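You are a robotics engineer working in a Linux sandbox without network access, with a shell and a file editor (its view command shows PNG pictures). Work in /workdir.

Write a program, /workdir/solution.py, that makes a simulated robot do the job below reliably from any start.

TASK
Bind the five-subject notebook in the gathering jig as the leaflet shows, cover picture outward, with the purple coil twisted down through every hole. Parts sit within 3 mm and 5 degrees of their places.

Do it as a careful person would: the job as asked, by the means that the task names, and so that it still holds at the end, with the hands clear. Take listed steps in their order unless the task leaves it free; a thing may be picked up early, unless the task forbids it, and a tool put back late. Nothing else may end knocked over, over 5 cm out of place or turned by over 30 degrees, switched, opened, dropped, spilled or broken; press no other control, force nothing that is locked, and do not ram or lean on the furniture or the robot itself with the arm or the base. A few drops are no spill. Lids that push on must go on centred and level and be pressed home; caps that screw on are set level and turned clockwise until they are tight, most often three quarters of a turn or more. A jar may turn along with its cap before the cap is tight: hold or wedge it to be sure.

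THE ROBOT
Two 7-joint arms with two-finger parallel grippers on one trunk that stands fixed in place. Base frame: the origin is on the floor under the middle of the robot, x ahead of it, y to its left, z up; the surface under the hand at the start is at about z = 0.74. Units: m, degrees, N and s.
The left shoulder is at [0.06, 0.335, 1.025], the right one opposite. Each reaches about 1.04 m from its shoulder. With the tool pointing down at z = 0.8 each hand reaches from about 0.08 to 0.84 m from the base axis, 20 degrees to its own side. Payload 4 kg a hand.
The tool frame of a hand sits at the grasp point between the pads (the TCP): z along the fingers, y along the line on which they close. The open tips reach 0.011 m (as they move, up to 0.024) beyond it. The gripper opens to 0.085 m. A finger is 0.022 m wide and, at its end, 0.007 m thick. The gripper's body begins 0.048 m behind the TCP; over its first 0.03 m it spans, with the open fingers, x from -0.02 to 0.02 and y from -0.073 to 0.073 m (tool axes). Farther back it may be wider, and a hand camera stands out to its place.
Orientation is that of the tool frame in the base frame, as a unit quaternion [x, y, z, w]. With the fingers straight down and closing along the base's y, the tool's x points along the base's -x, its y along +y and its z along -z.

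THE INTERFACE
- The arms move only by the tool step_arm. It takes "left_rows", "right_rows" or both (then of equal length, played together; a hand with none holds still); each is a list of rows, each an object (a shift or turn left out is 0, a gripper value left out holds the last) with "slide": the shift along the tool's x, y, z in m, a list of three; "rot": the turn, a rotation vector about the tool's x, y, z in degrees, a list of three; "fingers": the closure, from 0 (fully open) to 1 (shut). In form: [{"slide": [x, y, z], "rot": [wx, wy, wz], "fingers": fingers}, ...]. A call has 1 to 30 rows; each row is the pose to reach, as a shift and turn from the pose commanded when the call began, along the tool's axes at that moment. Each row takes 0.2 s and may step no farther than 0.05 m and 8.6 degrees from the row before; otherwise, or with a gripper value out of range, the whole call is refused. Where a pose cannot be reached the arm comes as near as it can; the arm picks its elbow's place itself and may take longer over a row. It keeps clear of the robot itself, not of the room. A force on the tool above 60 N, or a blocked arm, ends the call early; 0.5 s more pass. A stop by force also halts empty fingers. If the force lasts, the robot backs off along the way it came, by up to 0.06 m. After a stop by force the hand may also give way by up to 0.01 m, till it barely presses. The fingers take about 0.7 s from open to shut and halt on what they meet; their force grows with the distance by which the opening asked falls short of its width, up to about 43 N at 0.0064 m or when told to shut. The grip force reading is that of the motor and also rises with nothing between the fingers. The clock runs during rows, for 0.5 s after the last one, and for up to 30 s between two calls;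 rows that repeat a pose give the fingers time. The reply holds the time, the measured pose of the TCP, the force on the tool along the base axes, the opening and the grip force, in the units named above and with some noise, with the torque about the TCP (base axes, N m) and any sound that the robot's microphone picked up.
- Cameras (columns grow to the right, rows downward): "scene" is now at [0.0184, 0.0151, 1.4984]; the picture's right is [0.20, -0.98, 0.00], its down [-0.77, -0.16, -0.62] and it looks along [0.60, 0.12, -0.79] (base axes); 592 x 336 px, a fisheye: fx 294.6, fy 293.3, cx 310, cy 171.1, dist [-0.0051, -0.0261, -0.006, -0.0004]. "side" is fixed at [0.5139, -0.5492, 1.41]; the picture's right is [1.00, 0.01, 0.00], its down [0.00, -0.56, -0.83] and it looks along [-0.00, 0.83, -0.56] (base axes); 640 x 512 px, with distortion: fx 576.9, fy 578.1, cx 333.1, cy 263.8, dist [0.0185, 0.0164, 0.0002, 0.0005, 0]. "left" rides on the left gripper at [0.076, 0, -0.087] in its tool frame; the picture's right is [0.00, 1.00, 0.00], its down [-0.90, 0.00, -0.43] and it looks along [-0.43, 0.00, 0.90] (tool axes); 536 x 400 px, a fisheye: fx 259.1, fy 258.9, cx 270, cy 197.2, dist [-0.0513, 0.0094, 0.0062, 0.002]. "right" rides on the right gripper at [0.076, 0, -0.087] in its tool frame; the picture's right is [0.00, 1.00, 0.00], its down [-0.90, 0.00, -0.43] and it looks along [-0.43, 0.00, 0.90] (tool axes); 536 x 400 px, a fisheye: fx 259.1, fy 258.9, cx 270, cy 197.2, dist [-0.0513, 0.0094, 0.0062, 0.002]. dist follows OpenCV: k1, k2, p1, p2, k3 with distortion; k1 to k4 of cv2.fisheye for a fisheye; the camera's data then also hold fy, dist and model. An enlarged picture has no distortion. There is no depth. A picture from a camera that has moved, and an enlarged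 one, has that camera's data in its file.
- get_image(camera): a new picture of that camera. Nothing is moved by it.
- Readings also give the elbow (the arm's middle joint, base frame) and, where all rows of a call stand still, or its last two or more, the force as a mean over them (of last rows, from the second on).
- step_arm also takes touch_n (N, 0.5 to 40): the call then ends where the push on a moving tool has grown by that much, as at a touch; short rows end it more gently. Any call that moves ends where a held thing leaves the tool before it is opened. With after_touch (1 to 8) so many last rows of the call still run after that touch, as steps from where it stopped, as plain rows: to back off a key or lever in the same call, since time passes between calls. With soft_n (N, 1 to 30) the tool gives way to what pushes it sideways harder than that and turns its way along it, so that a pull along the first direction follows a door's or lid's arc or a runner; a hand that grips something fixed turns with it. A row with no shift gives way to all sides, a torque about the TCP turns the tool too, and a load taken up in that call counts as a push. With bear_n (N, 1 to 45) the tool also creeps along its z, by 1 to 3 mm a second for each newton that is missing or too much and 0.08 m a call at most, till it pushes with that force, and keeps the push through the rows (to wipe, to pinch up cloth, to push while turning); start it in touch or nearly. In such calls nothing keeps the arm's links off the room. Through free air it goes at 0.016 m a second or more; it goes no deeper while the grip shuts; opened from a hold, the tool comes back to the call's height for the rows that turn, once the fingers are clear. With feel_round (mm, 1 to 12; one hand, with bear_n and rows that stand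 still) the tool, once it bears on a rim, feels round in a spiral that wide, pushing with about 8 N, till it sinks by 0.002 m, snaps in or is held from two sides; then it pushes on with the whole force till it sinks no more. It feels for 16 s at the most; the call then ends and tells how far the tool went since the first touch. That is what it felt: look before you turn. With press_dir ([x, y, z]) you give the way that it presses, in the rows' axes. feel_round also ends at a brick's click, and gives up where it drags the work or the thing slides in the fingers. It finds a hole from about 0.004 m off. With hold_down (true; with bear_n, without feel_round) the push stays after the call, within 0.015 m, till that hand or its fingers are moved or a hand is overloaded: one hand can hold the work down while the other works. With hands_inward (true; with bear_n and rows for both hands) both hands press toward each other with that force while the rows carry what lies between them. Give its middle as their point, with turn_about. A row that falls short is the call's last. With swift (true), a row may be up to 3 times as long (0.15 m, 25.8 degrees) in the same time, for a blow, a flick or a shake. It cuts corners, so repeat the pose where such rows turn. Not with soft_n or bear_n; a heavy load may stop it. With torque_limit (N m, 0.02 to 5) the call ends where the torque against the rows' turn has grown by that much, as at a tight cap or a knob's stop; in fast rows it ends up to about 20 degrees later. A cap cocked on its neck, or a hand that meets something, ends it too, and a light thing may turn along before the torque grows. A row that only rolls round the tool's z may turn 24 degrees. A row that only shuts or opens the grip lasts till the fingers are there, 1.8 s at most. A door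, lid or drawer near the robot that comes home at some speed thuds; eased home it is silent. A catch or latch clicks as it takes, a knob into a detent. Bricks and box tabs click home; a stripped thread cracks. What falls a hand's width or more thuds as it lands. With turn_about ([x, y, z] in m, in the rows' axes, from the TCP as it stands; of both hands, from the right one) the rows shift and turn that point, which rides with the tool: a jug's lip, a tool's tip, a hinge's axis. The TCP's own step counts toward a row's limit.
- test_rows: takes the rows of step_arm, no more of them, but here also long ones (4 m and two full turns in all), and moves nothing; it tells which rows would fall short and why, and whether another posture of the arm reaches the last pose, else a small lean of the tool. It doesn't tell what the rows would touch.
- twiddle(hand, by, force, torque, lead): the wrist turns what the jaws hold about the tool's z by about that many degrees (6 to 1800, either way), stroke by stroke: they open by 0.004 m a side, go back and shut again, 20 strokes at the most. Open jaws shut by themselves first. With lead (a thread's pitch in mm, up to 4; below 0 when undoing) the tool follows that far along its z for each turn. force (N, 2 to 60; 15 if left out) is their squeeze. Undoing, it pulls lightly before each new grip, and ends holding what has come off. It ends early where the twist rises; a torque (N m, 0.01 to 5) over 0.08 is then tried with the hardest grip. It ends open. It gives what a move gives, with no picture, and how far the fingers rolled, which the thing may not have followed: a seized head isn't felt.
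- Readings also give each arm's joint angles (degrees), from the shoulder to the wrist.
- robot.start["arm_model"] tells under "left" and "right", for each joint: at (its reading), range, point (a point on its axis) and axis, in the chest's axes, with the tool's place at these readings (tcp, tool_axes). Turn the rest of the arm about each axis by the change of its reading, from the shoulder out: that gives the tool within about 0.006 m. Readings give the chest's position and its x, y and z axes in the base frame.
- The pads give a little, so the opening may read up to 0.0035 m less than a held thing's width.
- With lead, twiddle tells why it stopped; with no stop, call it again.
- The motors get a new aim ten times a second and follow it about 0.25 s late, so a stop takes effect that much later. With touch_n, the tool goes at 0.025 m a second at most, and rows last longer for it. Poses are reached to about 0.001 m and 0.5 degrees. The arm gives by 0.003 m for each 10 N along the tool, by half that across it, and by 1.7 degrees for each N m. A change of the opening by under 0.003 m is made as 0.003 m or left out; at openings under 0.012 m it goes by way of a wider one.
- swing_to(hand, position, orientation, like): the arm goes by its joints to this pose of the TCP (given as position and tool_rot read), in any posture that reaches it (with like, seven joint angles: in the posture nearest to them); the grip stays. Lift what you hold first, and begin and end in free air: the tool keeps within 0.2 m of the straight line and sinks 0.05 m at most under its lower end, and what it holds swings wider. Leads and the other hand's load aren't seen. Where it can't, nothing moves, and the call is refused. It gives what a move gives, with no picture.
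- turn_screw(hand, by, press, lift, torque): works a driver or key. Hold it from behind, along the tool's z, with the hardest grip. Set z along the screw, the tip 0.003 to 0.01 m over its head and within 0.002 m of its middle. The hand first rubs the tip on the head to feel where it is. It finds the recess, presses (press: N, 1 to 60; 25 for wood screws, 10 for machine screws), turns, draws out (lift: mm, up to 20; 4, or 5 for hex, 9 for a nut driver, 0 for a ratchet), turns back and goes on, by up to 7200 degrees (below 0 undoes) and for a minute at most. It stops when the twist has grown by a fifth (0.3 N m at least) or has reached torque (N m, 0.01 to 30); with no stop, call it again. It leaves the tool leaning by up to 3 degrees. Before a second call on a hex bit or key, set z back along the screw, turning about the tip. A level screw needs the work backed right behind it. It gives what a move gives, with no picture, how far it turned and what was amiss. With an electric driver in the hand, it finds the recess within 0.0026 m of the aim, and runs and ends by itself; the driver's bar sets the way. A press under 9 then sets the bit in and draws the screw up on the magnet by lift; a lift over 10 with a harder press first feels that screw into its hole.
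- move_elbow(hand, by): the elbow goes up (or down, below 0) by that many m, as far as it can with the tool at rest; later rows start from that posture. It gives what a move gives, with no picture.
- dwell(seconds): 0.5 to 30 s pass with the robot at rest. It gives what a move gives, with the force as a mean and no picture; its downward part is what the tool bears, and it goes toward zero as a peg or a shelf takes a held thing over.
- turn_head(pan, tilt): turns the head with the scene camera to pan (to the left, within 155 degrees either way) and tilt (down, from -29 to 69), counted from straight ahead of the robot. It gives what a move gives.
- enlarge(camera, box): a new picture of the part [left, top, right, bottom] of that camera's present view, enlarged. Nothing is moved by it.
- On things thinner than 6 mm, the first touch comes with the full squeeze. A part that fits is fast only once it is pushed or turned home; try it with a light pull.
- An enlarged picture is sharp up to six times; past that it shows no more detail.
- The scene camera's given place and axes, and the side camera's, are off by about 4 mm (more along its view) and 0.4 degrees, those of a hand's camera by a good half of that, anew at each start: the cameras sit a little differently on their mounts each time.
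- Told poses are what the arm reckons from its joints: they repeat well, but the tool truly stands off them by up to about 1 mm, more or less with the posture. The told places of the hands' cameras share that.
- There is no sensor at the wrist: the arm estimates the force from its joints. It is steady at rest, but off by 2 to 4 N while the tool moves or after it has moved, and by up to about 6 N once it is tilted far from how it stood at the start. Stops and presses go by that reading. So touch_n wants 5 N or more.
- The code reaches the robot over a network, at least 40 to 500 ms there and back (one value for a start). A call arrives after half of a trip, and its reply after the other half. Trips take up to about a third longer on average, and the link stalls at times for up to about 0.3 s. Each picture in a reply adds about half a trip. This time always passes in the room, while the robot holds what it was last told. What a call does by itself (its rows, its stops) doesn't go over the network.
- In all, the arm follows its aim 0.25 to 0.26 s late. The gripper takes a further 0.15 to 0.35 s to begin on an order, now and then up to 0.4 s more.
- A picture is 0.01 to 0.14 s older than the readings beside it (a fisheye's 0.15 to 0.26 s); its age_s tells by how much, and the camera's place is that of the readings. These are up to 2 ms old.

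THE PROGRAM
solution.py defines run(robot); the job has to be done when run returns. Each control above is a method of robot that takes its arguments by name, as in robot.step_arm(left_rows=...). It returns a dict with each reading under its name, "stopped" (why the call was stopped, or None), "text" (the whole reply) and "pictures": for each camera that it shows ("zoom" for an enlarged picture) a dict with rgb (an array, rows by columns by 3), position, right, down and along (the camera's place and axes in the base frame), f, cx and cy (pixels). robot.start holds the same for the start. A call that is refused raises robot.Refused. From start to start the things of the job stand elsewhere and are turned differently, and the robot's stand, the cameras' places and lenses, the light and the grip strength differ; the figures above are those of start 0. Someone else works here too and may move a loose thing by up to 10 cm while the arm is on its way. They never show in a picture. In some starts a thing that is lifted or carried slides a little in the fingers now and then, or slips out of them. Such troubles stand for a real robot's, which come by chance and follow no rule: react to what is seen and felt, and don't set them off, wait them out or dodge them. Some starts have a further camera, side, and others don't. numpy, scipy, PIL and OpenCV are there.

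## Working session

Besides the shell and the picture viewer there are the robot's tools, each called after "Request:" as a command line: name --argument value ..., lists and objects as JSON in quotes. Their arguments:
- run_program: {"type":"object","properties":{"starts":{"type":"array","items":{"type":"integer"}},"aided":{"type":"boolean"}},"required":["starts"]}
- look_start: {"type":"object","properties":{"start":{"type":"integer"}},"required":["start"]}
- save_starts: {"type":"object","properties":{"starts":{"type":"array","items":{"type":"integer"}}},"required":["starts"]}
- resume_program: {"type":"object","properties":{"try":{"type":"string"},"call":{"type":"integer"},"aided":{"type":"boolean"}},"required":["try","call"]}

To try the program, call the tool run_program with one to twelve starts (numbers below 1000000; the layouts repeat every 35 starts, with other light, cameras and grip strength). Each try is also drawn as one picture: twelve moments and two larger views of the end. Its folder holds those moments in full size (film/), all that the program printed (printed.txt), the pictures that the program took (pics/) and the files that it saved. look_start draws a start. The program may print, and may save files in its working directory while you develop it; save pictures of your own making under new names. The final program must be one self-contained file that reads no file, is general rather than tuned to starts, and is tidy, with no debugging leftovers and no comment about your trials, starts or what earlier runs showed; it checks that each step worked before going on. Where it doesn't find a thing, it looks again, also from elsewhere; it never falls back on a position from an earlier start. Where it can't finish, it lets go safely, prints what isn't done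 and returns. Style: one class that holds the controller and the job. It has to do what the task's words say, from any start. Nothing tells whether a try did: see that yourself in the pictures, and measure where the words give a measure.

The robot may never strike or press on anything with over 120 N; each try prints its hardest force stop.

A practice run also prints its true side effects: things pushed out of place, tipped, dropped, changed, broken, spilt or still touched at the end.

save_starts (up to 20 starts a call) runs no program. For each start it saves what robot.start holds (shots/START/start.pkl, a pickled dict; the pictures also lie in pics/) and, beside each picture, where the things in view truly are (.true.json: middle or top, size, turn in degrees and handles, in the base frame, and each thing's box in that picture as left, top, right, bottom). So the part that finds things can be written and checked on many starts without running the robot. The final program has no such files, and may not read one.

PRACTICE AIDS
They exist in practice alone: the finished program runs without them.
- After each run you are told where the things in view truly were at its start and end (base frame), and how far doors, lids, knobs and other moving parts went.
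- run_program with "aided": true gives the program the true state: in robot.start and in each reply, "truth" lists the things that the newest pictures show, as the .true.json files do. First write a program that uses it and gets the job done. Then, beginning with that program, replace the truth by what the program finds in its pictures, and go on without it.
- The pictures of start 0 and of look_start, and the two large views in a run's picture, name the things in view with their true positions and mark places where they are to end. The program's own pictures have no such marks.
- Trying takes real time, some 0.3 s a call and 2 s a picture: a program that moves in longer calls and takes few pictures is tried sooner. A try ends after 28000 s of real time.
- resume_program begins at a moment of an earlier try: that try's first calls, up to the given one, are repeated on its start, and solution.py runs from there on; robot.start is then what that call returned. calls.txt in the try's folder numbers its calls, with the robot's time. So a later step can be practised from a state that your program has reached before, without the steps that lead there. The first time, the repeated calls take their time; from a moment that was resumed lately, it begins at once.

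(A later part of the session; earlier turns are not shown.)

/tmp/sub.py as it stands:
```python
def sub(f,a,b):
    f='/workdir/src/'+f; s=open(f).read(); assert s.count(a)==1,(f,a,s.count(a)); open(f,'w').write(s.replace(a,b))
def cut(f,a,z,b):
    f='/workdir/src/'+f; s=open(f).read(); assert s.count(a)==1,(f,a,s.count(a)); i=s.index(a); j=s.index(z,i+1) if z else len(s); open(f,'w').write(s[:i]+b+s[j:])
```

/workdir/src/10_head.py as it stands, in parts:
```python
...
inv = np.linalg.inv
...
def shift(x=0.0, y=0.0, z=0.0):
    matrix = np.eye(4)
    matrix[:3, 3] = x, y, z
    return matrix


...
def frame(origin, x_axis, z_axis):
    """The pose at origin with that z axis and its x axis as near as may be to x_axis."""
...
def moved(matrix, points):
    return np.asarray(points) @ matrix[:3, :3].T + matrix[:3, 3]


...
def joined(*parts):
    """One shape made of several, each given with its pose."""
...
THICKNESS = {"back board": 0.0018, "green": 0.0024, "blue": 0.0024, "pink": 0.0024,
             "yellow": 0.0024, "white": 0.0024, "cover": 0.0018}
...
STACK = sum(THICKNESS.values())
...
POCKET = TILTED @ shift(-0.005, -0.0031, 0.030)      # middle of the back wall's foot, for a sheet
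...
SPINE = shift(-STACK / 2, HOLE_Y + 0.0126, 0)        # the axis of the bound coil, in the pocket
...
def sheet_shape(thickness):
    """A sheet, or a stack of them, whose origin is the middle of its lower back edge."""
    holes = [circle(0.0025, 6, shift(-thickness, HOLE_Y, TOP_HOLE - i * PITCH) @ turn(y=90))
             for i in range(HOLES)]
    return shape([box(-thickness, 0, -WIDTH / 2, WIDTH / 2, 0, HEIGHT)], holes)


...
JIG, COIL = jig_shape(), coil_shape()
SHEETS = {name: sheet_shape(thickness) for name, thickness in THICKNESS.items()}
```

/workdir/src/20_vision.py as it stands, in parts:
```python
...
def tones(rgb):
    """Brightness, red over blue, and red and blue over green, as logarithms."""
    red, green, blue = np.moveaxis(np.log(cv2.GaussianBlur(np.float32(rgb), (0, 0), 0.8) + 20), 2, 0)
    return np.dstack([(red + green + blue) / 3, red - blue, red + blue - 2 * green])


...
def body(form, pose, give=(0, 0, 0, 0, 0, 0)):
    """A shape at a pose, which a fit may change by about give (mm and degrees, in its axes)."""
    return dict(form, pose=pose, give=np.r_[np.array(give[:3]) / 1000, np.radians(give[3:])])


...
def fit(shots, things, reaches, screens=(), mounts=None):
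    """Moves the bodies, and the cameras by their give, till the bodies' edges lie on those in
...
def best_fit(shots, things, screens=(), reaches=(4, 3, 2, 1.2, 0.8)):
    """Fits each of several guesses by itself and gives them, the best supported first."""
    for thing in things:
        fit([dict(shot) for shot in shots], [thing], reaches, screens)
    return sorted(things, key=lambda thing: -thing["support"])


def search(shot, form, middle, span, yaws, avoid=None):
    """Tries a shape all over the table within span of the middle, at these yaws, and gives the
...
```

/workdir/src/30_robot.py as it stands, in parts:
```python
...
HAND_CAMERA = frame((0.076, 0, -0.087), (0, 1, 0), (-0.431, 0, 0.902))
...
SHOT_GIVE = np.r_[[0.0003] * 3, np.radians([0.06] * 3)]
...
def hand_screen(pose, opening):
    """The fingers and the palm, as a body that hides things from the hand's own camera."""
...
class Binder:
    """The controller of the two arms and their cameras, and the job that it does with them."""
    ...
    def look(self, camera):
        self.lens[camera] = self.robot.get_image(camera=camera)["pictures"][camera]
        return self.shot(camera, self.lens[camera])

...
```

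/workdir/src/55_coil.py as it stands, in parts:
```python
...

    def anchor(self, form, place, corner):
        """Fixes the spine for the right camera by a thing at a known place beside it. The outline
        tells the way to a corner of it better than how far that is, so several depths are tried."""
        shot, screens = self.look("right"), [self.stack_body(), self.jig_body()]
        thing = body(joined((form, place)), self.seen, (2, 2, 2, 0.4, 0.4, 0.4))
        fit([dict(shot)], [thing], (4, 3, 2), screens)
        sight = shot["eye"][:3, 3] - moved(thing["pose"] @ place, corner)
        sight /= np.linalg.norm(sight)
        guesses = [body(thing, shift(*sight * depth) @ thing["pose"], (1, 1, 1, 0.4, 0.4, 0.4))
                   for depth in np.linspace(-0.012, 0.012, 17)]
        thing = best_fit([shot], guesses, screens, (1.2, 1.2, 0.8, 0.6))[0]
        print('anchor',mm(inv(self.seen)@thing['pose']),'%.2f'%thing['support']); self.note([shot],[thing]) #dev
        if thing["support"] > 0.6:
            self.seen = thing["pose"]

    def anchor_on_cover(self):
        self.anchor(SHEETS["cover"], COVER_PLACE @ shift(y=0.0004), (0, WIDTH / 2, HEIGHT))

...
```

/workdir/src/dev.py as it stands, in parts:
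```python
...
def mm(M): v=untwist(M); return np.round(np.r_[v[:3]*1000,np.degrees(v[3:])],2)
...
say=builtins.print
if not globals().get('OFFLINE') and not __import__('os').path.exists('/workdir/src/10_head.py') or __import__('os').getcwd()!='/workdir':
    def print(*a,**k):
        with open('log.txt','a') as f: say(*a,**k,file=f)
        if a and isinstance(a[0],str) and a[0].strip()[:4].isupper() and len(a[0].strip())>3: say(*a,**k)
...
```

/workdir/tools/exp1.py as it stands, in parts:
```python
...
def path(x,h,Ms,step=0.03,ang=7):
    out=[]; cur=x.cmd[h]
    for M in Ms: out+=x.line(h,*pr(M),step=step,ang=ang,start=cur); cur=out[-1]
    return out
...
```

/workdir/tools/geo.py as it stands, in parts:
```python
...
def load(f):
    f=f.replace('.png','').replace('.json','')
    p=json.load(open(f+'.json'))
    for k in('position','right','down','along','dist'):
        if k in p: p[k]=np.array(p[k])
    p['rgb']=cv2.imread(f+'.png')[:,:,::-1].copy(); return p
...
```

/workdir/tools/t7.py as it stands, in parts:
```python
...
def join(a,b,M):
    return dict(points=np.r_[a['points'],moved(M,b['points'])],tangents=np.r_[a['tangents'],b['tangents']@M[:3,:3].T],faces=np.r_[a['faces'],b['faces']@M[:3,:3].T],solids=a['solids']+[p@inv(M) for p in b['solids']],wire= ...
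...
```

```bash
cd /workdir && for s in 51 50 79 49; do echo "== $s"; awk '/^right/{p=1} p' runs/035_start$s/log.txt | cut -c1-210 | grep -v '^   \[n' | head -32; done
```

```text
== 51
right [-0.2, 52.3, -63.4, 117.9, -7.6, -44.2, -137.8]
anchor [-1.54  0.72 -0.49  0.17  0.14  0.03] 0.94
 coil None [ 3.15  1.62  0.15  0.38 -2.81 -6.12] [0.85 0.85 0.71 0.63 0.38 0.35 0.33 0.23]
take coil 30 -130 [ 28.  11.  17. 121.  41.  41. -98.]
 coil left [ 3.7   2.02 -0.04  0.11 -2.83  7.97] [0.6  0.59 0.48 0.38 0.35 0.3  0.26 0.21]
coil l 452.1 [0.4901, 0.4227, 0.8983] F [0.9, -0.1, 2.8] T [-0.25, 0.1, 0.15] w 0.0296 j7 -108.8 
     0 az -130 coil [ 1.   1.9 12.2 -0.1 -0.4] 0.99 cover [0.4 1.7 0.5] 0.99 lag 0 F [2.2, 0.3, 2.8] w 0.0296 t 458.3
     0 az -130 coil [-0.7  0.3 11.9  0.1  0.2] 0.99 cover [0.4 1.6 0.6] 0.99 lag 0 F [3.6, -0.3, 2.6] w 0.0296 t 460.7
anchor [ 5.16  7.92  3.39 -0.06  0.04 -0.2 ] 1.00
     0 az -130 coil [-5.4 -7.6  8.5  0.1  0.2] 0.97 cover [-0.2 -0.  -0.3] 0.68 lag 0 F [3.8, -0.3, 2.6] w 0.0296 t 464.8
     0 az -130 coil [ 0.1 -0.8  4.6 -0.4  0.1] 0.95 cover [0.8 1.6 0.3] 0.67 lag 0 F [0.7, -2.0, 3.0] w 0.0296 t 467.1
     0 az -130 coil [ 0.1  0.4  0.7  0.3 -0.2] 0.97 cover [0.8 1.7 0.4] 0.70 lag 0 F [1.3, -0.7, 3.9] w 0.0296 t 469.2
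saved start_coil 469.2
   -29 az -160 coil [ 2.  -1.9  0.3  0.6  0.1] 0.99 cover [0.7 1.4 0.2] 0.70 lag 0 F [1.9, 0.4, 2.1] w 0.0292 t 472.1
   T b(-1.1 1.1 -0.5|0 80) p(-3.0 0.1 -0.8|0 80) p(-5.2 0.1 -0.2|0 80) p(-8.1 0.1 -0.7|0 80) p(-10.3 0.1 -0.1|0 80) p(-12.2 0.1 -0.4|0 80) f(-15.2 0.1 -0.9|0 80) s(-1.2 61.1 155.9|-35 81)
saved p0 472.1
   -59 az -190 coil [ 2.  -2.  -0.5  0.2  0.1] 0.99 cover [-0.1  0.2 -0.4] 0.68 lag 0 F [1.6, 1.2, 2.3] w 0.0292 t 475.5
   -89 az -220 coil [ 1.8 -2.4  1.3  0.4  0.4] 0.96 cover [-1.7  1.9  0.4] 0.68 lag 0 F [1.4, 0.6, 2.6] w 0.0292 t 478.4
  -119 az -250 coil [ 4.3 -1.9  0.5  0.4 -0.7] 0.90 cover [-1.2  4.5  0. ] 0.48 lag 0 F [2.8, 1.8, 2.2] w 0.0296 t 481.3
regrip 0.3094 15.0 [-25.7, 37.8, -26.9, 61.6, -12.4, 84.5, 72.4]
  -119 az -130 coil [ 1.9  2.3 -0.6  3.  -2.4] 0.99 cover [ 0.2  0.2 -0.1] 0.68 lag 0 F [2.1, -0.7, 1.3] w 0.0296 t 496.1
  -149 az -160 coil [ 5.3  0.9 -0.1  1.5 -1.4] 0.76 cover [0.4 0.7 0.2] 0.68 lag 0 F [-0.1, 3.5, 3.7] w 0.0299 t 499.0
  -187 az -190 coil [ 2.6 -0.4  1.2  1.1  0. ] 0.92 cover [-0.6  5.7 -0.8] 0.57 lag -7 F [1.6, 3.6, 2.9] w 0.0303 t 501.8
  -217 az -220 coil [ 2.3 -1.   2.   0.8 -0.1] 0.90 cover [-1.3  3.2 -0.1] 0.46 lag 0 F [2.5, 1.2, 1.6] w 0.0303 t 504.8
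  -247 az -250 coil [-4.5  3.   0.9  2.   2.4] 0.84 cover [ 0.3  0.5 -0.2] 0.71 lag 0 F [1.5, 0.8, 0.4] w 0.0292 t 507.7
regrip 0.306 15.0 [-10.1, 43.1, -20.3, 45.6, 2.7, 100.7, 63.4]
  -247 az -130 coil [ 0.2  2.3  0.4  2.4 -1.3] 0.92 cover [0.7 1.3 0.4] 0.69 lag 0 F [2.8, -0.7, -0.9] w 0.0299 t 522.2
  -277 az -160 coil [ 5.2  1.6  0.4  1.8 -1. ] 0.93 cover [-0.1  0.3 -0.1] 0.67 lag 0 F [-1.5, 2.5, 1.7] w 0.0303 t 525.0
  -307 az -190 coil [ 2.6  0.1  1.3  1.4 -0.2] 0.88 cover [-0.9  5.7 -0.7] 0.58 lag 0 F [0.6, 1.8, 1.6] w 0.0309 t 528.0
BACK -307 0 0.0047
   T b(-4.2 0.1 -0.0|0 82) p(-6.2 0.1 -0.4|0 82) p(-8.1 0.1 -0.7|0 82) p(-11.3 0.1 -0.2|0 82) p(-13.2 0.1 -0.6|0 82) p(-15.4 0.1 0.0|0 82) f(-17.3 0.1 -0.3|0 82) s(-0.2 63.1 150.0|50 85)
  -247 az -130 coil [ 2.6  3.1  0.6  0.5 -4.1] 0.96 cover [-0.   0.1 -0. ] 0.68 lag 0 F [1.5, 0.9, 1.8] w 0.0296 t 532.1
== 50
right [-10.7, 55.5, -71.1, 123.5, -7.6, -43.9, -131.5]
anchor [ 7.55  8.58  1.36  0.24  0.34 -0.01] 1.00
 coil None [ 4.06  0.57  0.01  0.33 -2.45 -4.43] [0.85 0.82 0.7  0.65 0.43 0.31 0.22 0.21]
take coil 30 -130 [  39.   13.   16.  118.   37.   51. -109.]
 coil left [ 4.44  2.81 -0.18  0.24 -2.34  4.12] [0.57 0.5  0.48 0.43 0.35 0.3  0.21 0.18]
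coil l 416.2 [0.47, 0.3564, 0.8983] F [0.2, 0.8, 2.6] T [0.0, 0.0, 0.07] w 0.0297 j7 -116.2 
     0 az -130 coil [ -7.2 -10.3  10.4  -0.5  -0.4] 0.97 cover [-0.2  1.2  0.2] 0.71 lag 0 F [0.3, 0.9, -0.9] w 0.0297 t 422.3
     0 az -130 coil [ 0.7 -0.5 12.1 -0.2 -0.2] 0.97 cover [0.3 1.7 0.5] 0.71 lag 0 F [-0.8, 1.2, -0.7] w 0.0297 t 424.5
anchor [ 3.23  6.44  1.86 -0.14  0.04 -0.11] 0.83
     0 az -130 coil [-2.8 -7.3 10.5  0.  -0.1] 0.93 cover [-0.   0.2  0.2] 0.67 lag 0 F [-0.6, 1.1, -0.6] w 0.0297 t 428.2
     0 az -130 coil [-1.6  0.6  4.4  0.2  0.2] 0.93 cover [0.1 0.5 0. ] 0.70 lag 0 F [-0.5, 1.2, 0.0] w 0.0297 t 430.6
     0 az -130 coil [-0.6  0.2  0.4  0.1  0.3] 0.93 cover [-0.2  0.2 -0.2] 0.69 lag 0 F [-0.6, 1.4, -0.4] w 0.0297 t 432.4
saved start_coil 432.4
   -29 az -160 coil [-1.9 -7.8  0.2 -0.1  3.1] 0.85 cover [0.1 0.5 0.1] 0.68 lag 0 F [-1.4, 2.5, 0.2] w 0.0297 t 435.6
   T b(-1.1 1.1 -0.5|0 80) p(-3.0 0.1 -0.8|0 80) p(-5.2 0.1 -0.2|0 80) p(-8.1 0.1 -0.7|0 80) p(-10.3 0.1 -0.1|0 80) p(-13.2 0.1 -0.6|0 80) f(-15.2 1.1 -0.9|0 80) s(5.7 66.1 157.1|-35 79)
saved p0 435.6
   -59 az -190 coil [-2.4 -6.9  1.4  0.5  3.7] 0.88 cover [0.3 0.6 0.1] 0.70 lag 0 F [-0.7, 2.4, -0.7] w 0.0297 t 438.7
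   -89 az -220 coil [ 1.6 -2.5  1.1  1.7  2. ] 0.91 cover [0.4 0.6 0.1] 0.70 lag 0 F [-0.9, 2.5, -0.5] w 0.0297 t 441.6
  -119 az -250 coil [ 2.5 -1.1 -0.4  2.8  1.6] 0.91 cover [0.3 0.9 0. ] 0.67 lag 0 F [-0.8, 3.0, -0.9] w 0.0291 t 444.2
regrip 0.3094 15.0 [-27.9, 38.7, -31.9, 66.7, -18.2, 77.0, 72.6]
  -119 az -130 coil [-0.4 -6.7 -4.2  1.5 -3.2] 0.52 cover [0.6 1.4 0.4] 0.65 lag 0 F [-0.8, 1.0, 0.2] w 0.0291 t 458.6
  -149 az -160 coil [ 7.9 -2.9 -0.4  1.8 -1.8] 0.64 cover [-0.3  1.   0.2] 0.70 lag 0 F [-2.2, 2.7, -0.1] w 0.03 t 461.5
  -194 az -190 coil [ 0.6 -4.9  3.1  1.7  2.4] 0.91 cover [-0.1  0.6  0.2] 0.68 lag -14 F [0.5, 3.6, 0.4] w 0.0291 t 464.4
  -224 az -220 coil [-0.7 -4.3  1.4  1.8  3.1] 0.92 cover [-0.1  0.4 -0.1] 0.71 lag 0 F [-0.3, 2.0, -0.3] w 0.0291 t 467.3
  -254 az -250 coil [ 3.1 -0.1  0.3  3.   1.3] 0.89 cover [-0.   0.5 -0. ] 0.72 lag 0 F [0.2, 1.5, -1.9] w 0.0291 t 470.4
regrip 0.3058 15.0 [-10.4, 41.0, -23.1, 50.5, -0.2, 93.5, 60.9]
  -250 az -130 coil [ 0.1 -6.  -3.1  1.2 -2.9] 0.46 cover [0.2 0.7 0. ] 0.73 lag 3 F [-0.7, 1.6, -0.7] w 0.0297 t 483.7
  -280 az -160 coil [ 4.8 -1.6  2.1  3.3 -1.1] 0.95 cover [0.4 1.4 0.5] 0.70 lag 0 F [-2.6, 3.7, 0.5] w 0.0291 t 486.7
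  -310 az -190 coil [-2.6 -7.1  0.9  0.4  3.7] 0.84 cover [ 0.8  2.4 -0. ] 0.68 lag 0 F [0.9, 3.8, -0.2] w 0.0291 t 489.5
  -340 az -220 coil [-1.  -2.8  1.8  1.9  3.2] 0.90 cover [-0.2  1.2 -0. ] 0.72 lag 0 F [-1.0, 1.3, -0.3] w 0.0291 t 492.4
  -370 az -250 coil [ 2.4 -0.3  0.7  2.9  1.7] 0.87 cover [0.1 1.6 0.1] 0.69 lag 0 F [-0.6, 1.9, -1.5] w 0.0291 t 495.0
regrip 0.3027 15.0 [-11.5, 40.7, -23.4, 52.2, -1.6, 91.8, 61.4]
== 79
right [-0.6, 52.0, -63.8, 117.9, -8.2, -44.0, -137.7]
anchor [ 6.91  9.33  0.37  0.12  0.17 -0.  ] 1.00
 coil None [ 3.26 -1.26  0.16  0.07 -2.32 -0.46] [0.87 0.87 0.85 0.8  0.44 0.28 0.21 0.19]
take coil 20 -130 [-16.   5.   2. 120.   8.  34. -23.]
 coil left [ 3.53  1.17  0.11  0.19 -2.43  3.09] [0.61 0.6  0.59 0.58 0.37 0.34 0.23 0.2 ]
coil l 439.9 [0.4678, 0.4915, 0.8986] F [0.0, -1.0, 1.0] T [-0.01, -0.08, 0.0] w 0.0291 j7 -29.5 
     0 az -130 coil [ -7.6 -10.   10.6  -0.5  -0. ] 0.97 cover [-0.1  1.2  0.1] 0.72 lag 0 F [-1.3, 1.0, -0.3] w 0.0291 t 446.7
     0 az -130 coil [-0.2 -0.5 11.8 -0.1  0.1] 0.98 cover [0.7 2.2 0.3] 0.69 lag 0 F [-1.4, -1.2, 0.2] w 0.0291 t 449.0
anchor [ 3.31  6.65  1.19 -0.15  0.08 -0.12] 0.88
     0 az -130 coil [-3.7 -8.  10.6 -0.1  0.3] 0.93 cover [ 0.1 -0.1  0.1] 0.69 lag 0 F [-1.4, -1.2, 0.3] w 0.0291 t 453.7
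     0 az -130 coil [ 0.4  0.7  5.1  0.1 -0.4] 0.89 cover [ 0.3 -0.2  0.3] 0.71 lag 0 F [-0.8, -2.0, 0.1] w 0.0291 t 456.0
     0 az -130 coil [ 0.2  0.2  0.2 -0.   0.1] 0.92 cover [0.8 0.5 0.6] 0.68 lag 0 F [-0.8, -0.3, 1.0] w 0.0291 t 458.1
saved start_coil 458.1
   -29 az -160 coil [ 4.1 -2.4 -0.1  1.6  0.6] 0.91 cover [ 0.1  1.  -0.7] 0.70 lag 0 F [-2.3, 3.0, 0.5] w 0.0294 t 460.9
   T b(-1.1 0.1 -0.5|0 80) p(-3.0 0.1 -0.8|0 80) p(-5.2 0.1 -0.2|0 80) p(-8.1 0.1 -0.7|0 80) p(-10.3 0.1 -0.1|0 80) p(-13.2 0.1 -0.6|0 80) f(-15.2 1.1 -0.9|0 80) s(7.0 68.1 155.3|-33 80)
saved p0 460.9
   177 az -190 coil [ 1.9 -0.4 -1.5  0.6  0.9] 0.42 cover [0.6 0.3 0.5] 0.67 lag 237 F [-1.2, 0.4, -0.7] w 0.0291 t 464.2
BACK 177 237 -0.0002
   T b(-1.1 0.1 -0.5|0 80) p(-3.0 0.1 -0.8|0 80) p(-5.2 0.1 -0.2|0 80) p(-8.1 0.1 -0.7|0 80) p(-10.3 0.1 -0.1|0 80) p(-13.2 0.1 -0.6|0 80) f(-15.2 1.1 -0.9|0 80) s(4.9 65.1 155.9|-64 84)
    61 az -130 coil [-2.8  0.9  2.4  0.3 -3.7] 0.96 cover [0.9 0.5 0.5] 0.68 lag -176 F [2.3, -1.9, -0.7] w 0.0294 t 468.3
    31 az -160 coil [ 2.7 -2.3 -0.6  0.9  1.4] 0.94 cover [0.1 0.2 0.3] 0.67 lag 0 F [-0.8, 1.9, -0.2] w 0.0291 t 471.4
     1 az -190 coil [-1.4 -6.1  0.3  0.6  3. ] 0.91 cover [0.5 0.3 0.4] 0.70 lag 0 F [-1.5, 2.3, 1.0] w 0.0291 t 474.3
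   -28 az -220 coil [ 0.6 -3.7  0.4  1.6  2.5] 0.89 cover [ 0.1 -0.1  0. ] 0.67 lag 0 F [-0.4, 1.8, 0.0] w 0.0291 t 477.4
   T b(-1.1 0.1 -0.5|0 80) p(-3.0 0.1 -0.8|0 80) p(-5.2 0.1 -0.2|0 80) p(-8.1 0.1 -0.7|0 80) p(-10.3 0.1 -0.1|0 80) p(-13.2 0.1 -0.6|0 80) f(-15.2 1.1 -0.9|0 80) s(7.0 68.1 155.3|266 89)
saved p0 477.4
   -58 az -250 coil [3.3 0.4 0.2 3.  1.5] 0.88 cover [-0.  -0.2 -0. ] 0.68 lag 0 F [-1.9, 1.2, 0.4] w 0.0291 t 481.0
regrip 0.3111 15.0 [-25.6, 41.8, -35.4, 54.8, -1.3, 89.0, 65.3]
   -58 az -130 coil [-0.4 -1.4  0.4  1.6 -0.5] 0.43 cover [0.9 0.8 0.5] 0.70 lag 0 F [-1.2, -0.8, -0.2] w 0.0291 t 495.6
   -88 az -160 coil [ 4.4 -3.  -1.3  3.2 -3.7] 0.72 cover [0.  0.5 0.3] 0.68 lag 0 F [-2.2, 2.5, 0.9] w 0.0294 t 498.5
  -197 az -190 coil [-1.9 -5.8  0.6  0.2  3.3] 0.88 cover [ 0.2  1.3 -0.6] 0.70 lag -79 F [-2.2, 2.8, 1.4] w 0.0291 t 501.6
  -227 az -220 coil [-1.5 -4.9  1.4  1.   3.4] 0.91 cover [ 0.3 -0.2  0.1] 0.68 lag 0 F [-0.7, 1.8, 0.3] w 0.0291 t 504.8
  -257 az -250 coil [2.3 0.  1.4 2.9 1.9] 0.91 cover [0.3 0.  0.2] 0.71 lag 0 F [-1.0, 0.8, 0.6] w 0.0291 t 507.9
== 49
right [-10.6, 56.4, -70.8, 123.3, -6.7, -44.0, -131.4]
anchor [ 2.69  5.75  2.07  0.25  0.31 -0.  ] 0.99
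 coil None [ 2.13  0.07 -0.06  0.08 -2.93  7.36] [0.84 0.81 0.75 0.5  0.42 0.4  0.22 0.2 ]
take coil 30 -130 [  35.   19.   14.  110.   32.   60. -120.]
 coil left [ 2.85  1.66 -0.07  0.09 -2.8   5.87] [0.6  0.57 0.52 0.47 0.36 0.34 0.3  0.24]
coil l 429.1 [0.4579, 0.3747, 0.8984] F [0.9, -1.4, 0.4] T [0.04, -0.31, 0.16] w 0.0296 j7 -121.5 
     0 az -130 coil [-2.6 -4.5 11.8 -0.8  0.5] 0.99 cover [-2.1 -0.9 -0.1] 0.91 lag 0 F [-0.4, -2.0, 0.4] w 0.0296 t 435.2
     0 az -130 coil [ 0.1 -0.7 11.4 -0.2 -0.1] 0.97 cover [-2.1 -0.8 -0.1] 0.93 lag 0 F [-1.2, -1.7, 0.8] w 0.0296 t 437.0
anchor [-2.09 -2.77 -0.11  0.05 -0.12  0.  ] 0.95
     0 az -130 coil [ 2.4  2.4 11.4 -0.2  0.1] 0.95 cover [-0.7  0.9 -0.4] 0.94 lag 0 F [-0.7, -1.6, 0.5] w 0.0296 t 439.9
     0 az -130 coil [-0.5 -0.4  5.4 -0.2  0.1] 0.97 cover [-0.6  0.8 -0.4] 0.95 lag 0 F [-0.3, -0.4, 0.6] w 0.0296 t 441.6
     0 az -130 coil [ 0.5  1.1 -0.2  0.2 -0.3] 0.97 cover [-0.7  0.8 -0.4] 0.94 lag 0 F [-1.7, -2.0, 0.4] w 0.0296 t 443.1
saved start_coil 443.1
   -29 az -160 coil [ 0.8  0.7  0.4  0.1 -0.2] 0.92 cover [-0.6  0.9 -0.4] 0.94 lag 0 F [-0.2, 0.6, 0.0] w 0.0296 t 445.4
   T b(-1.1 0.1 -0.5|0 80) p(-3.0 0.1 -0.8|0 80) p(-5.2 0.1 -0.2|0 80) p(-8.1 1.1 -0.7|0 80) p(-11.3 0.1 -0.2|1 80) p(-13.2 1.1 -0.6|1 80) f(-16.4 1.1 -0.1|1 80) s(-7.9 58.1 153.7|-37 82)
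saved p0 445.4
   -59 az -190 coil [ 0.8  0.8  0.6  0.1 -0.2] 0.95 cover [-0.4  0.6 -0.3] 0.94 lag 0 F [1.3, -1.0, 0.4] w 0.0296 t 447.8
   -89 az -220 coil [-0.4  1.6  0.3 -0.1 -0. ] 0.96 cover [-0.2  0.7 -0.3] 0.96 lag 0 F [1.7, 1.0, 1.4] w 0.0296 t 450.1
  -119 az -250 coil [ 0.6  0.1  0.5 -0.  -0.4] 0.95 cover [-0.2  0.7 -0.4] 0.98 lag 0 F [2.6, -0.9, -0.2] w 0.0296 t 452.3
regrip 0.3094 15.0 [-22.8, 35.3, -29.5, 67.3, -12.4, 78.7, 67.7]
  -119 az -130 coil [ 1.  -0.3 -0.3  0.  -0.3] 0.96 cover [-0.1  0.6 -0.4] 0.95 lag 0 F [1.0, -0.7, -0.3] w 0.0292 t 465.4
  -149 az -160 coil [ 0.5  1.2  0.4  0.2 -0.1] 0.94 cover [ 0.5  0.6 -0.2] 0.96 lag 0 F [-0.2, -1.0, -0.1] w 0.0292 t 467.8
  -187 az -190 coil [ 1.  -0.1 -0.1 -0.2 -0.4] 0.94 cover [ 0.6  0.4 -0.3] 0.95 lag -7 F [1.0, 0.3, 1.0] w 0.0292 t 470.0
  -217 az -220 coil [ 0.2  0.7  1.  -0.  -0.2] 0.94 cover [ 0.6  0.4 -0.3] 0.94 lag 0 F [0.8, -0.1, -0.4] w 0.0292 t 472.3
  -247 az -250 coil [ 1.   1.6  1.7  0.4 -0.1] 0.94 cover [ 0.8  1.4 -0.3] 0.96 lag 0 F [2.3, -0.1, 0.1] w 0.0292 t 474.6
regrip 0.306 15.0 [-9.7, 38.9, -24.8, 54.1, 1.5, 92.0, 58.3]
  -247 az -130 coil [ 1.8  1.1  1.3  0.3 -0.4] 0.95 cover [ 0.9  1.6 -0.3] 0.96 lag 0 F [0.9, -0.1, -0.1] w 0.0296 t 487.3
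  -277 az -160 coil [ 1.4  1.   1.3  0.2 -0.4] 0.96 cover [ 0.8  1.4 -0.3] 0.96 lag 0 F [0.3, -0.1, 0.2] w 0.0296 t 489.6
  -307 az -190 coil [ 1.   0.9  1.2  0.1 -0.5] 0.95 cover [ 0.8  1.4 -0.3] 0.96 lag 0 F [1.2, -0.5, 1.1] w 0.0296 t 491.9
  -337 az -220 coil [-0.2  0.4  1.3  0.   0.1] 0.93 cover [ 0.1  1.3 -0.1] 0.96 lag 0 F [-1.2, 0.3, 0.6] w 0.0296 t 494.2
  -367 az -250 coil [ 1.2  1.8  1.6  0.1 -0.2] 0.96 cover [ 0.1  1.6 -0.2] 0.96 lag 0 F [3.0, -0.5, -0.1] w 0.0296 t 496.5
regrip 0.3028 15.0 [-9.5, 38.9, -23.7, 55.0, 1.1, 91.4, 58.9]
```

```bash
cd /workdir && cat tools/m2.py; echo ------; cat tools/m5.py; echo -----; cat tools/k1.py | head -30; cat tools/lib.py; grep -h '^anchor' runs/035_start*/log.txt | head -0; for d in runs/035_start*; do echo $d $(grep '^anchor' $d/log.txt | awk '{printf "%s | ", $0}' | sed 's/anchor//g' | cut -c1-230); done
```

```text
exec(open('/workdir/tools/m1.py').read().split("if __name__")[0])
for run in RUNS:
    A=anchors(run)
    if not A: continue
    st,shots=A; seen0=st['jigs']['right']@POCKET@SPINE
    form=joined((SHEETS['cover'],COVER_PLACE))
    for k,shot in enumerate(shots):
        t=time.time(); res=[]; scr=[body(JIG,st['jigs']['right'])]
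        rough=body(form,seen0,(2,2,2,.4,.4,.4)); fit([dict(shot)],[rough],(4,3,2),scr)
        sight=shot['eye'][:3,3]-moved(rough['pose']@COVER_PLACE,(0,WIDTH/2,HEIGHT)); sight/=np.linalg.norm(sight)
        for d in range(-14,15,2):
            th=body(form,shift(*sight*d/1000)@rough['pose'],(1,1,1,.4,.4,.4))
            fit([dict(shot)],[th],(1.2,1.2,.8,.6),scr); res.append(th)
        sup=np.round([r['support'] for r in res],2)
        res.sort(key=lambda t:-t['support'])
        M=shift(z=.13)
        print(run,k,mm(inv(M)@inv(seen0)@res[0]['pose']@M),sup,'used',mm(inv(M)@inv(seen0)@st['seen']@M)[:3],'%.1f'%(time.time()-t))
------
exec(open('/workdir/tools/lib.py').read())
import json,re
ims=[]
for s in (35,36,37,38,46,47,54):
    d=f'/workdir/runs/034_start{s}/'; st=pickle.load(open(d+'twist_in.pkl','rb'))
    calls={int(l.split()[0]):float(l.split()[1]) for l in open(d+'calls.txt') if l[0].isdigit()}
    fs=[f for f in sorted(os.listdir(d+'pics')) if f.endswith('right.png')][-2:]
    seen0=st['jigs']['right']@POCKET@SPINE; form=joined((JIG, inv(POCKET @ SPINE))); start=pickle.load(open(d+'start_coil.pkl','rb'))['seen']
    for f in fs:
        p=json.load(open(d+'pics/'+f[:-3]+'json')); p['rgb']=np.ascontiguousarray(cv2.imread(d+'pics/'+f)[:,:,::-1])
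        told=frame(p['position'],p['right'],p['along'])
        shot=dict(p,camera='right',eye=told@st['mount']['right'],tones=tones(p['rgb']),give=SHOT_GIVE,arms=np.zeros((0,4)),screens=[hand_screen(told@inv(HAND_CAMERA),0)])
        scr=[body(sheet_shape(STACK - 0.0025), start @ inv(SPINE))]
        rough=body(form,start,(2,2,2,.4,.4,.4)); fit([dict(shot)],[rough],(4,3,2),scr)
        sight=shot['eye'][:3,3]-moved(rough['pose'],(-.01,-.03,.05)); sight/=np.linalg.norm(sight); res=[]
        for dd in range(-8,9,2):
            th=body(form,shift(*sight*dd/1000)@rough['pose'],(1,1,1,.4,.4,.4))
            fit([dict(shot)],[th],(1.2,1.2,.8,.6),scr); res.append(th)
        sup=np.round([r['support'] for r in res],2); res.sort(key=lambda t:-t['support']); M=shift(z=.07)
        print(s,f,mm(inv(M)@inv(start)@res[0]['pose']@M),sup,'used',mm(inv(M)@inv(start)@st['seen']@M)[:3])
        if s in(54,46): ims.append(overlay([shot],res[:1],screens=scr,scale=1.7))
cv2.imwrite('/workdir/v/a.png',np.vstack([np.hstack(ims[:2]),np.hstack(ims[2:])]))
-----
exec(open('/workdir/tools/lib.py').read())
import re
def gauges(run):
    L=[]
    for n in 'p1000 p2000 p3000 p4000 p5000 p5500 threaded end'.split():
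        f=f'/workdir/runs/{run}/{n}_log.pkl'
        if os.path.exists(f): L+=[e for e in pickle.load(open(f,'rb')) if 'gauge' in e]
    lines=[l for l in open(f'/workdir/runs/{run}/log.txt') if re.match(r'^ +-?\d+ az',l)]
    assert len(L)==len(lines)
    total=0
    for e,l in zip(L,lines):
        lag=round(float(re.search(r'lag (-?\d+)',l)[1])/3.6)*3.6
        e['dead']=e['phase']-total; e['lag']=lag; total+=lag
    return L,total
def shot_of(e):
    s=dict(e['gauge']); s['rgb']=cv2.imdecode(s.pop('jpg'),1); s['tones']=tones(s['rgb']); return s
if __name__=='__main__':
  for s in (39,40,41,42,44,45,48,52):
    L,total=gauges(f'033_start{s}')
    T=[re.search(r's\((\S+) (\S+) (\S+)\|(\S+)',l) for l in open(f'/workdir/runs/033_start{s}/log.txt') if l.startswith('   T')]
    T=[t for t in T if t]
    print(s,'first yaw',T[0][4],'end yaw',[t[4] for t in T[-6:]],'dead end',round(L[-1]['dead']+5760),'est',round(L[-1]['phase']+5760), 'z',[t[3] for t in T[-6:]])
import sys,pickle,glob,time,os
exec(''.join(open('/workdir/src/'+f).read() for f in sorted(os.listdir('/workdir/src')) if f[0].isdigit())+open('/workdir/src/dev.py').read())
class Fake:
    class Refused(Exception): pass
def fake(n):
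    r=Fake(); r.start=pickle.load(open(f'/workdir/shots/{n}/start.pkl','rb')); return Binder(r)
runs/035_start49 [ 2.69 5.75 2.07 0.25 0.31 -0. ] 0.99 | [-2.09 -2.77 -0.11 0.05 -0.12 0. ] 0.95 | [-3.95 -3.98 -0.36 -0.68 -0.38 0.31] 0.71 | [ 4.51 2.09 0.1 0.04 0.83 -0.42] 0.92 |
runs/035_start50 [ 7.55 8.58 1.36 0.24 0.34 -0.01] 1.00 | [ 3.23 6.44 1.86 -0.14 0.04 -0.11] 0.83 |
runs/035_start51 [-1.54 0.72 -0.49 0.17 0.14 0.03] 0.94 | [ 5.16 7.92 3.39 -0.06 0.04 -0.2 ] 1.00 |
runs/035_start53 [ 4.74 9.01 2.42 0.16 0.34 -0.05] 0.95 | [-5.09 -7.07 -1.92 0.18 -0.03 -0.24] 0.99 | [ 1.26 1.52 -0.4 -0.51 0.04 -0.29] 0.89 | [-1.68 -1.72 0.64 0.13 0.03 0.19] 0.92 |
runs/035_start71 [ 8.82 9.03 3.2 -0.11 0.5 -0.16] 1.00 | [-4.55 -4.86 -4.15 -0.05 0.02 0.05] 0.83 |
runs/035_start72 [ 5.44 6.87 3. -0.14 0.39 -0.18] 0.97 | [-4.63 -5.96 -1.51 -0.05 0.01 -0.16] 0.96 | [ 6.46 5.26 -2.95 0.02 -0.03 -0.05] 0.91 |
runs/035_start75 [-0.95 0.27 -0.75 0.04 0.38 -0.16] 0.96 | [-0.18 0.54 -0.21 -0.24 0.15 -0.22] 0.96 | [ 4.94 1.7 -0.74 -0.37 0.46 -0.25] 0.94 |
runs/035_start77 [ 5.2 5.8 2.55 -0.12 0.3 -0.17] 0.99 | [-3.29 -4.73 -0.83 0.13 -0.11 -0.24] 0.97 | [-1.13 -2.42 -0.57 -0.3 0.24 0.27] 0.84 | [ 2.43 1.45 -0.27 -0.03 0.35 -0.22] 0.95 |
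runs/035_start78 [-2.14 0.39 -3.08 0.44 0.05 0.13] 0.91 | [ 0.43 1.9 0.51 0.2 -0.08 0.01] 0.96 | [ 0.05 -3.49 0.37 -0.72 0.38 0.1 ] 0.82 | [ 0.44 0.13 0.04 0.08 0.1 -0.34] 0.95 |
runs/035_start79 [ 6.91 9.33 0.37 0.12 0.17 -0. ] 1.00 | [ 3.31 6.65 1.19 -0.15 0.08 -0.12] 0.88 |
runs/035_start82 [ 7.7 8.72 1.42 0.03 0.23 -0.05] 1.00 | [ 3.28 5.93 1.81 -0.16 0. -0.23] 0.90 |
runs/035_start87 [ 6.83 10.31 0.05 0.01 0.04 0.02] 1.00 | [ 3.42 6.4 2.04 -0.07 -0.01 -0. ] 0.91 |
```

```bash
cd /workdir && cat tools/m1.py | head -24; ls runs/035_start72/pics | wc -l; grep -n -E "get_image|enlarge" runs/035_start72/calls.txt | awk '{print $1,$2,$3,$4,$5}' | sed -n 1,3p; grep -B0 -A1 '^anchor' runs/035_start72/log.txt; ls runs/035_start72/pics | grep right.png | tr '\n' ' '; head -c 600 runs/035_start72/calls.txt
```

```text
exec(open('/workdir/tools/lib.py').read())
import json,re
def anchors(run):
    d=f'/workdir/runs/{run}/'
    if not os.path.exists(d+'start_coil.pkl'): return None
    st=pickle.load(open(d+'start_coil.pkl','rb')); t0=pickle.load(open(d+'square_stack.pkl','rb'))['last']['time_s']
    calls={int(l.split()[0]):float(l.split()[1]) for l in open(d+'calls.txt') if l[0].isdigit()}
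    fs=[f for f in sorted(os.listdir(d+'pics')) if f.endswith('right.png') and calls.get(int(f[:3]),0)>t0+1][:2]
    out=[]
    for f in fs:
        p=json.load(open(d+'pics/'+f[:-3]+'json')); p['rgb']=np.ascontiguousarray(cv2.imread(d+'pics/'+f)[:,:,::-1])
        told=frame(p['position'],p['right'],p['along'])
        out.append(dict(p,camera='right',eye=told@st['mount']['right'],tones=tones(p['rgb']),give=SHOT_GIVE,arms=np.zeros((0,4)),screens=[hand_screen(told@inv(HAND_CAMERA),0.055)]))
    return st,out
RUNS=[r for r in sorted(os.listdir('/workdir/runs')) if r[:3] in('033','034')]
if __name__=='__main__':
  for run in RUNS:
    A=anchors(run)
    if not A: continue
    st,shots=A; seen0=st['jigs']['right']@POCKET@SPINE
    form=joined((SHEETS['cover'],COVER_PLACE))
    for k,shot in enumerate(shots):
        t=time.time(); res=[]
        sight=(inv(seen0)@shot['eye'])[:3,3]-(0,-.012,.11); sight/=np.linalg.norm(sight)
444
6:6 28.6 s get_image 
7:7 28.6 s enlarge 
8:8 29.0 s enlarge 
anchor [ 5.44  6.87  3.   -0.14  0.39 -0.18] 0.97
   [n039 t551]
--
anchor [-4.63 -5.96 -1.51 -0.05  0.01 -0.16] 0.96
   [n043 t573]
--
anchor [ 6.46  5.26 -2.95  0.02 -0.03 -0.05] 0.91
   [n045 t991]
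000_right.png 102_right.png 105_right.png 165_right.png 169_right.png 186_right.png 189_right.png 276_right.png 291_right.png 293_right.png 295_right.png 297_right.png 299_right.png 302_right.png 304_right.png 306_right.png 313_right.png 315_right.png 317_right.png 319_right.png 321_right.png 329_right.png 331_right.png 333_right.png 335_right.png 337_right.png 345_right.png 347_right.png 349_right.png 351_right.png 358_right.png 360_right.png 362_right.png 370_right.png 372_right.png 374_right.png 381_right.png 383_right.png 385_right.png 393_right.png 395_right.png 397_right.png 404_right.png 406_right.png 408_right.png 416_right.png 418_right.png 420_right.png 427_right.png 429_right.png 431_right.png 439_right.png 441_right.png 443_right.png 450_right.png 452_right.png 454_right.png 462_right.png 464_right.png 466_right.png 473_right.png 475_right.png 477_right.png 480_right.png 482_right.png 489_right.png 491_right.png 493_right.png 500_right.png 502_right.png 504_right.png 512_right.png 514_right.png 516_right.png 523_right.png 525_right.png 527_right.png 535_right.png 537_right.png 539_right.png 546_right.png 548_right.png 550_right.png 554_right.png 1 7.1 s swing_to
2 14.2 s swing_to
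3 20.8 s swing_to
4 27.4 s swing_to
5 28.5 s turn_head
6 28.6 s get_image
7 28.6 s enlarge
8 29.0 s enlarge
9 30.2 s enlarge
10 31.5 s enlarge
11 44.8 s swing_to
12 45.5 s step_arm
13 45.6 s enlarge
14 55.0 s swing_to
15 55.8 s step_arm
16 55.8 s enlarge
17 60.9 s swing_to
18 61.7 s step_arm
19 61.8 s enlarge
20 67.5 s swing_to
21 68.2 s step_arm
22 68.3 s enlarge
23 73.2 s swing_to
24 83.4 s swing_to
25 84.2 s step_arm
26 84.2 s enlarge
27 88.1 s swing_to
28 88.8 s step_arm
29 88.9 s enlarge
30 100.0 s swing_to
31 100.8 s step_arm
32 100.8 s enlarge
33 111.9
```

```bash
cd /workdir && cat > /tmp/e1.py <<'EOF'
exec(open('/tmp/sub.py').read())
cut('/workdir/src/55_coil.py','    def anchor(self, form, place, corner):','    def anchor_on_cover(self):','''    def anchor(self, form, place, corner):
        """Fixes the spine for the right camera by a thing at a known place beside it. The outline
        tells the way to a corner of it better than how far that is, so several depths are tried."""
        shot = self.look("right")
        form = dict(joined((form, place)), solids=BOOK["solids"])
        thing = body(form, self.seen, (2, 2, 2, 0.4, 0.4, 0.4))
        fit([dict(shot)], [thing], (4, 3, 2))
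        sight = shot["eye"][:3, 3] - moved(thing["pose"] @ place, corner)
        sight /= np.linalg.norm(sight)
        guesses = [body(form, shift(*sight * depth) @ thing["pose"], (1, 1, 1, 0.4, 0.4, 0.4))
                   for depth in np.linspace(-0.012, 0.012, 17)]
        thing = best_fit([shot], guesses, reaches=(1.2, 1.2, 0.8, 0.6))[0]
        self.sup=[g['support'] for g in guesses]; print('anchor',mm(inv(self.seen)@thing['pose']),'%.2f'%thing['support']); self.note([shot],[thing]) #dev
        if thing["support"] > 0.6:
            self.seen = thing["pose"]

''')
sub('/workdir/src/10_head.py','''SHEETS = {name: sheet_shape(thickness) for name, thickness in THICKNESS.items()}
''','''SHEETS = {name: sheet_shape(thickness) for name, thickness in THICKNESS.items()}
BOOK = joined((JIG, inv(POCKET @ SPINE)), (sheet_shape(STACK - 0.0025), inv(SPINE)))  # from that axis
''')
EOF
python3 /tmp/e1.py; cat /tmp/sub.py; sed -n '/def anchor(/,/def stack_body/p' src/55_coil.py | head -40
cat > tools/m6.py <<'EOF'
exec(open('/workdir/tools/lib.py').read())
import json,re
def anchor_shots(run):
    d=f'/workdir/runs/{run}/'
    if not os.path.exists(d+'square_stack.pkl'): return None,[]
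    st=pickle.load(open(d+'square_stack.pkl','rb'))
    calls={int(l.split()[0]):float(l.split()[1]) for l in open(d+'calls.txt') if l[0].isdigit()}
    L=open(d+'log.txt').read().split('\n'); ts=[int(re.search(r't(\d+)',L[i+1])[1]) for i,l in enumerate(L) if l.startswith('anchor')]
    fs=[f for f in sorted(os.listdir(d+'pics')) if f.endswith('right.png') and int(f[:3])>0]; out=[]
    for k,t in enumerate(ts):
        f=min(fs,key=lambda f:abs(calls[int(f[:3])]-t))
        p=json.load(open(d+'pics/'+f[:-3]+'json')); p['rgb']=np.ascontiguousarray(cv2.imread(d+'pics/'+f)[:,:,::-1])
        told=frame(p['position'],p['right'],p['along'])
        out.append(dict(p,camera='right',eye=told@st['mount']['right'],tones=tones(p['rgb']),give=SHOT_GIVE,arms=np.zeros((0,4)),screens=[hand_screen(told@inv(HAND_CAMERA),0.055 if k<2 else 0)]))
    return st,out
if __name__=='__main__':
  for run in sorted(os.listdir('/workdir/runs')):
    if not run.startswith(tuple(sys.argv[1:])): continue
    st,shots=anchor_shots(run)
    if not shots: continue
    b=Binder.__new__(Binder); b.seen=seen0=st['jigs']['right']@POCKET@SPINE; b.note=lambda *a:0
    line=[]
    for k,shot in enumerate(shots):
        b.look=lambda c:shot; P=print; print=lambda *a:0
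        (b.anchor_on_cover if k<2 else b.anchor_on_jig)(); print=P
        M=shift(z=.1); line.append('%s %.2f/%.2f'%(mm(inv(M)@inv(seen0)@b.seen@M)[:3].round(1),max(b.sup),np.median(b.sup)))
    print(run[2:3]+run[9:],' | '.join(line))
EOF
(python3 tools/m6.py 034 > /tmp/o1 &  python3 tools/m6.py 035 > /tmp/o2; wait); cat /tmp/o1 /tmp/o2
```

```text
def sub(f,a,b):
    f='/workdir/src/'+f; s=open(f).read(); assert s.count(a)==1,(f,a,s.count(a)); open(f,'w').write(s.replace(a,b))
def cut(f,a,z,b):
    f='/workdir/src/'+f; s=open(f).read(); assert s.count(a)==1,(f,a,s.count(a)); i=s.index(a); j=s.index(z,i+1) if z else len(s); open(f,'w').write(s[:i]+b+s[j:])
    def anchor(self, form, place, corner):
        """Fixes the spine for the right camera by a thing at a known place beside it. The outline
        tells the way to a corner of it better than how far that is, so several depths are tried."""
        shot, screens = self.look("right"), [self.stack_body(), self.jig_body()]
        thing = body(joined((form, place)), self.seen, (2, 2, 2, 0.4, 0.4, 0.4))
        fit([dict(shot)], [thing], (4, 3, 2), screens)
        sight = shot["eye"][:3, 3] - moved(thing["pose"] @ place, corner)
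        sight /= np.linalg.norm(sight)
        guesses = [body(thing, shift(*sight * depth) @ thing["pose"], (1, 1, 1, 0.4, 0.4, 0.4))
                   for depth in np.linspace(-0.012, 0.012, 17)]
        thing = best_fit([shot], guesses, screens, (1.2, 1.2, 0.8, 0.6))[0]
        print('anchor',mm(inv(self.seen)@thing['pose']),'%.2f'%thing['support']); self.note([shot],[thing]) #dev
        if thing["support"] > 0.6:
            self.seen = thing["pose"]

    def anchor_on_cover(self):
        self.anchor(SHEETS["cover"], COVER_PLACE @ shift(y=0.0004), (0, WIDTH / 2, HEIGHT))

    def anchor_on_jig(self):
        self.anchor(JIG, inv(POCKET @ SPINE), (0, 0.025, 0.08))

    def stack_body(self):Traceback (most recent call last):
  File "/tmp/e1.py", line 2, in <module>
    cut('/workdir/src/55_coil.py','    def anchor(self, form, place, corner):','    def anchor_on_cover(self):','''    def anchor(self, form, place, corner):
    ~~~^^^^^^^^^^^^^^^^^^^^^^^^^^^^^^^^^^^^^^^^^^^^^^^^^^^^^^^^^^^^^^^^^^^^^^^^^^^^^^^^^^^^^^^^^^^^^^^^^^^^^^^^^^^^^^^^^^^^^^^^^^^^^^^^^^^^^^^^^^^^^^^^^^^^^^
            """Fixes the spine for the right camera by a thing at a known place beside it. The outline
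            ^^^^^^^^^^^^^^^^^^^^^^^^^^^^^^^^^^^^^^^^^^^^^^^^^^^^^^^^^^^^^^^^^^^^^^^^^^^^^^^^^^^^^^^^^^
    ...<13 lines>...
    
    
    ''')
    ^^^^
  File "<string>", line 4, in cut
FileNotFoundError: [Errno 2] No such file or directory: '/workdir/src//workdir/src/55_coil.py'
Traceback (most recent call last):
  File "/workdir/tools/m6.py", line 19, in <module>
    st,shots=anchor_shots(run)
             ~~~~~~~~~~~~^^^^^
  File "/workdir/tools/m6.py", line 11, in anchor_shots
    f=min(fs,key=lambda f:abs(calls[int(f[:3])]-t))
  File "/workdir/tools/m6.py", line 11, in <lambda>
    f=min(fs,key=lambda f:abs(calls[int(f[:3])]-t))
                              ~~~~~^^^^^^^^^^^^
KeyError: 816
Traceback (most recent call last):
  File "/workdir/tools/m6.py", line 26, in <module>
    M=shift(z=.1); line.append('%s %.2f/%.2f'%(mm(inv(M)@inv(seen0)@b.seen@M)[:3].round(1),max(b.sup),np.median(b.sup)))
                                                                                               ^^^^^
AttributeError: 'Binder' object has no attribute 'sup'
```

```bash
cd /workdir && sed -i "s#'/workdir/src/55_coil.py'#'55_coil.py'#; s#'/workdir/src/10_head.py'#'10_head.py'#" /tmp/e1.py && python3 /tmp/e1.py && sed -i 's/calls\[int(f\[:3\])\]-t/calls.get(int(f.split("_")[0]),0)-t/' tools/m6.py && (python3 tools/m6.py 034 > /tmp/o1 &  python3 tools/m6.py 035 > /tmp/o2; wait); cat /tmp/o1 /tmp/o2
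```

```text
435 [-2.   0.4  0. ] 0.80/0.56 | [-2.2  0.2 -0.1] 0.80/0.56 | [-2.2  0.2 -0.1] 0.00/0.00 | [-0.1  0.4  0.6] 0.91/0.63
436 [ 1.  -1.2 -1.8] 0.83/0.57 | [ 1.  -1.2 -1.8] 0.83/0.56 | [ 1.  -1.2 -1.8] 0.00/0.00 | [ 1.8 -0.9 -1.6] 0.82/0.49
437 [0. 0. 0.] 0.00/0.00 | [-1.2 -0.7 -1.9] 0.83/0.59 | [-1.2 -0.7 -1.9] 0.00/0.00 | [-1.7 -0.3 -2.1] 0.86/0.50
438 [1.8 0.5 1. ] 0.81/0.55 | [2.  0.7 1. ] 0.80/0.55 | [2.  0.7 1. ] 0.00/0.00 | [ 2.3 -0.1  1. ] 0.90/0.61
446 [-0.8  1.2  0.7] 0.81/0.53 | [-0.7  1.3  0.8] 0.81/0.54 | [-0.7  1.3  0.8] 0.00/0.00 | [-0.7  0.2  0.7] 0.75/0.46
447 [-0. -0.  0.] 0.00/0.00 | [ 1.4 -1.9 -2.4] 0.84/0.56 | [ 1.4 -1.9 -2.4] 0.00/0.00 | [ 0.8 -2.2 -2.5] 0.88/0.51
449 [2.1 1.4 1.8] 0.82/0.56 | [2.2 1.4 1.9] 0.81/0.55
451 [-1.9  1.3 -0.6] 0.79/0.58 | [-1.9  1.4 -0.4] 0.80/0.60
453 [-1.   0.8  0.4] 0.82/0.59 | [-1.1  0.7  0.4] 0.81/0.57
454 [ 1.2 -0.4 -0.1] 0.75/0.55 | [ 1.3 -0.4 -0. ] 0.75/0.56 | [ 1.3 -0.4 -0. ] 0.00/0.00 | [ 1.4 -1.2 -0.6] 0.80/0.51
549 [0.7 1.8 1.7] 0.74/0.56 | [0.5 1.4 1.8] 0.75/0.57 | [0.5 1.4 1.8] 0.00/0.00 | [1.9 0.5 1.4] 0.81/0.50
550 [ 1.  -1.8 -1. ] 0.79/0.57 | [ 1.2 -1.7 -0.9] 0.80/0.57
551 [-1.4  0.4 -0.2] 0.81/0.57 | [-1.4  0.4 -0.2] 0.79/0.57
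553 [-0.5  0.1  0.7] 0.82/0.59 | [-0.5  0.2  0.8] 0.80/0.58 | [-0.5  0.2  0.8] 0.00/0.00 | [-1.3  0.9  0.4] 0.79/0.50
571 [ 2.2 -0.8  0.9] 0.81/0.55 | [ 2.4 -0.6  1. ] 0.81/0.56
572 [1.1 0.1 1.5] 0.80/0.56 | [1.2 0.1 1.6] 0.79/0.56 | [1.2 0.1 1.6] 0.00/0.00
575 [-0.4  0.2 -0.6] 0.79/0.56 | [-0.6 -0.1 -0.7] 0.81/0.56 | [-0.6 -0.1 -0.7] 0.00/0.00
577 [1.9 0.3 1.6] 0.79/0.55 | [1.9 0.4 1.7] 0.76/0.53 | [1.9 0.4 1.7] 0.00/0.00 | [ 1.9 -1.2  2. ] 0.95/0.64
578 [-2.2 -0.4 -2.7] 0.79/0.56 | [-2.3 -0.5 -2.6] 0.82/0.56 | [-2.3 -0.5 -2.6] 0.00/0.00 | [-0.4 -1.1 -2. ] 0.96/0.60
579 [ 0.2 -1.  -1.8] 0.83/0.55 | [ 0.2 -1.  -1.9] 0.84/0.56
582 [ 1.  -1.4 -0.9] 0.79/0.55 | [ 1.  -1.5 -0.9] 0.80/0.55
587 [ 0.3  0.4 -1.7] 0.83/0.55 | [ 0.3  0.4 -1.7] 0.81/0.57
```

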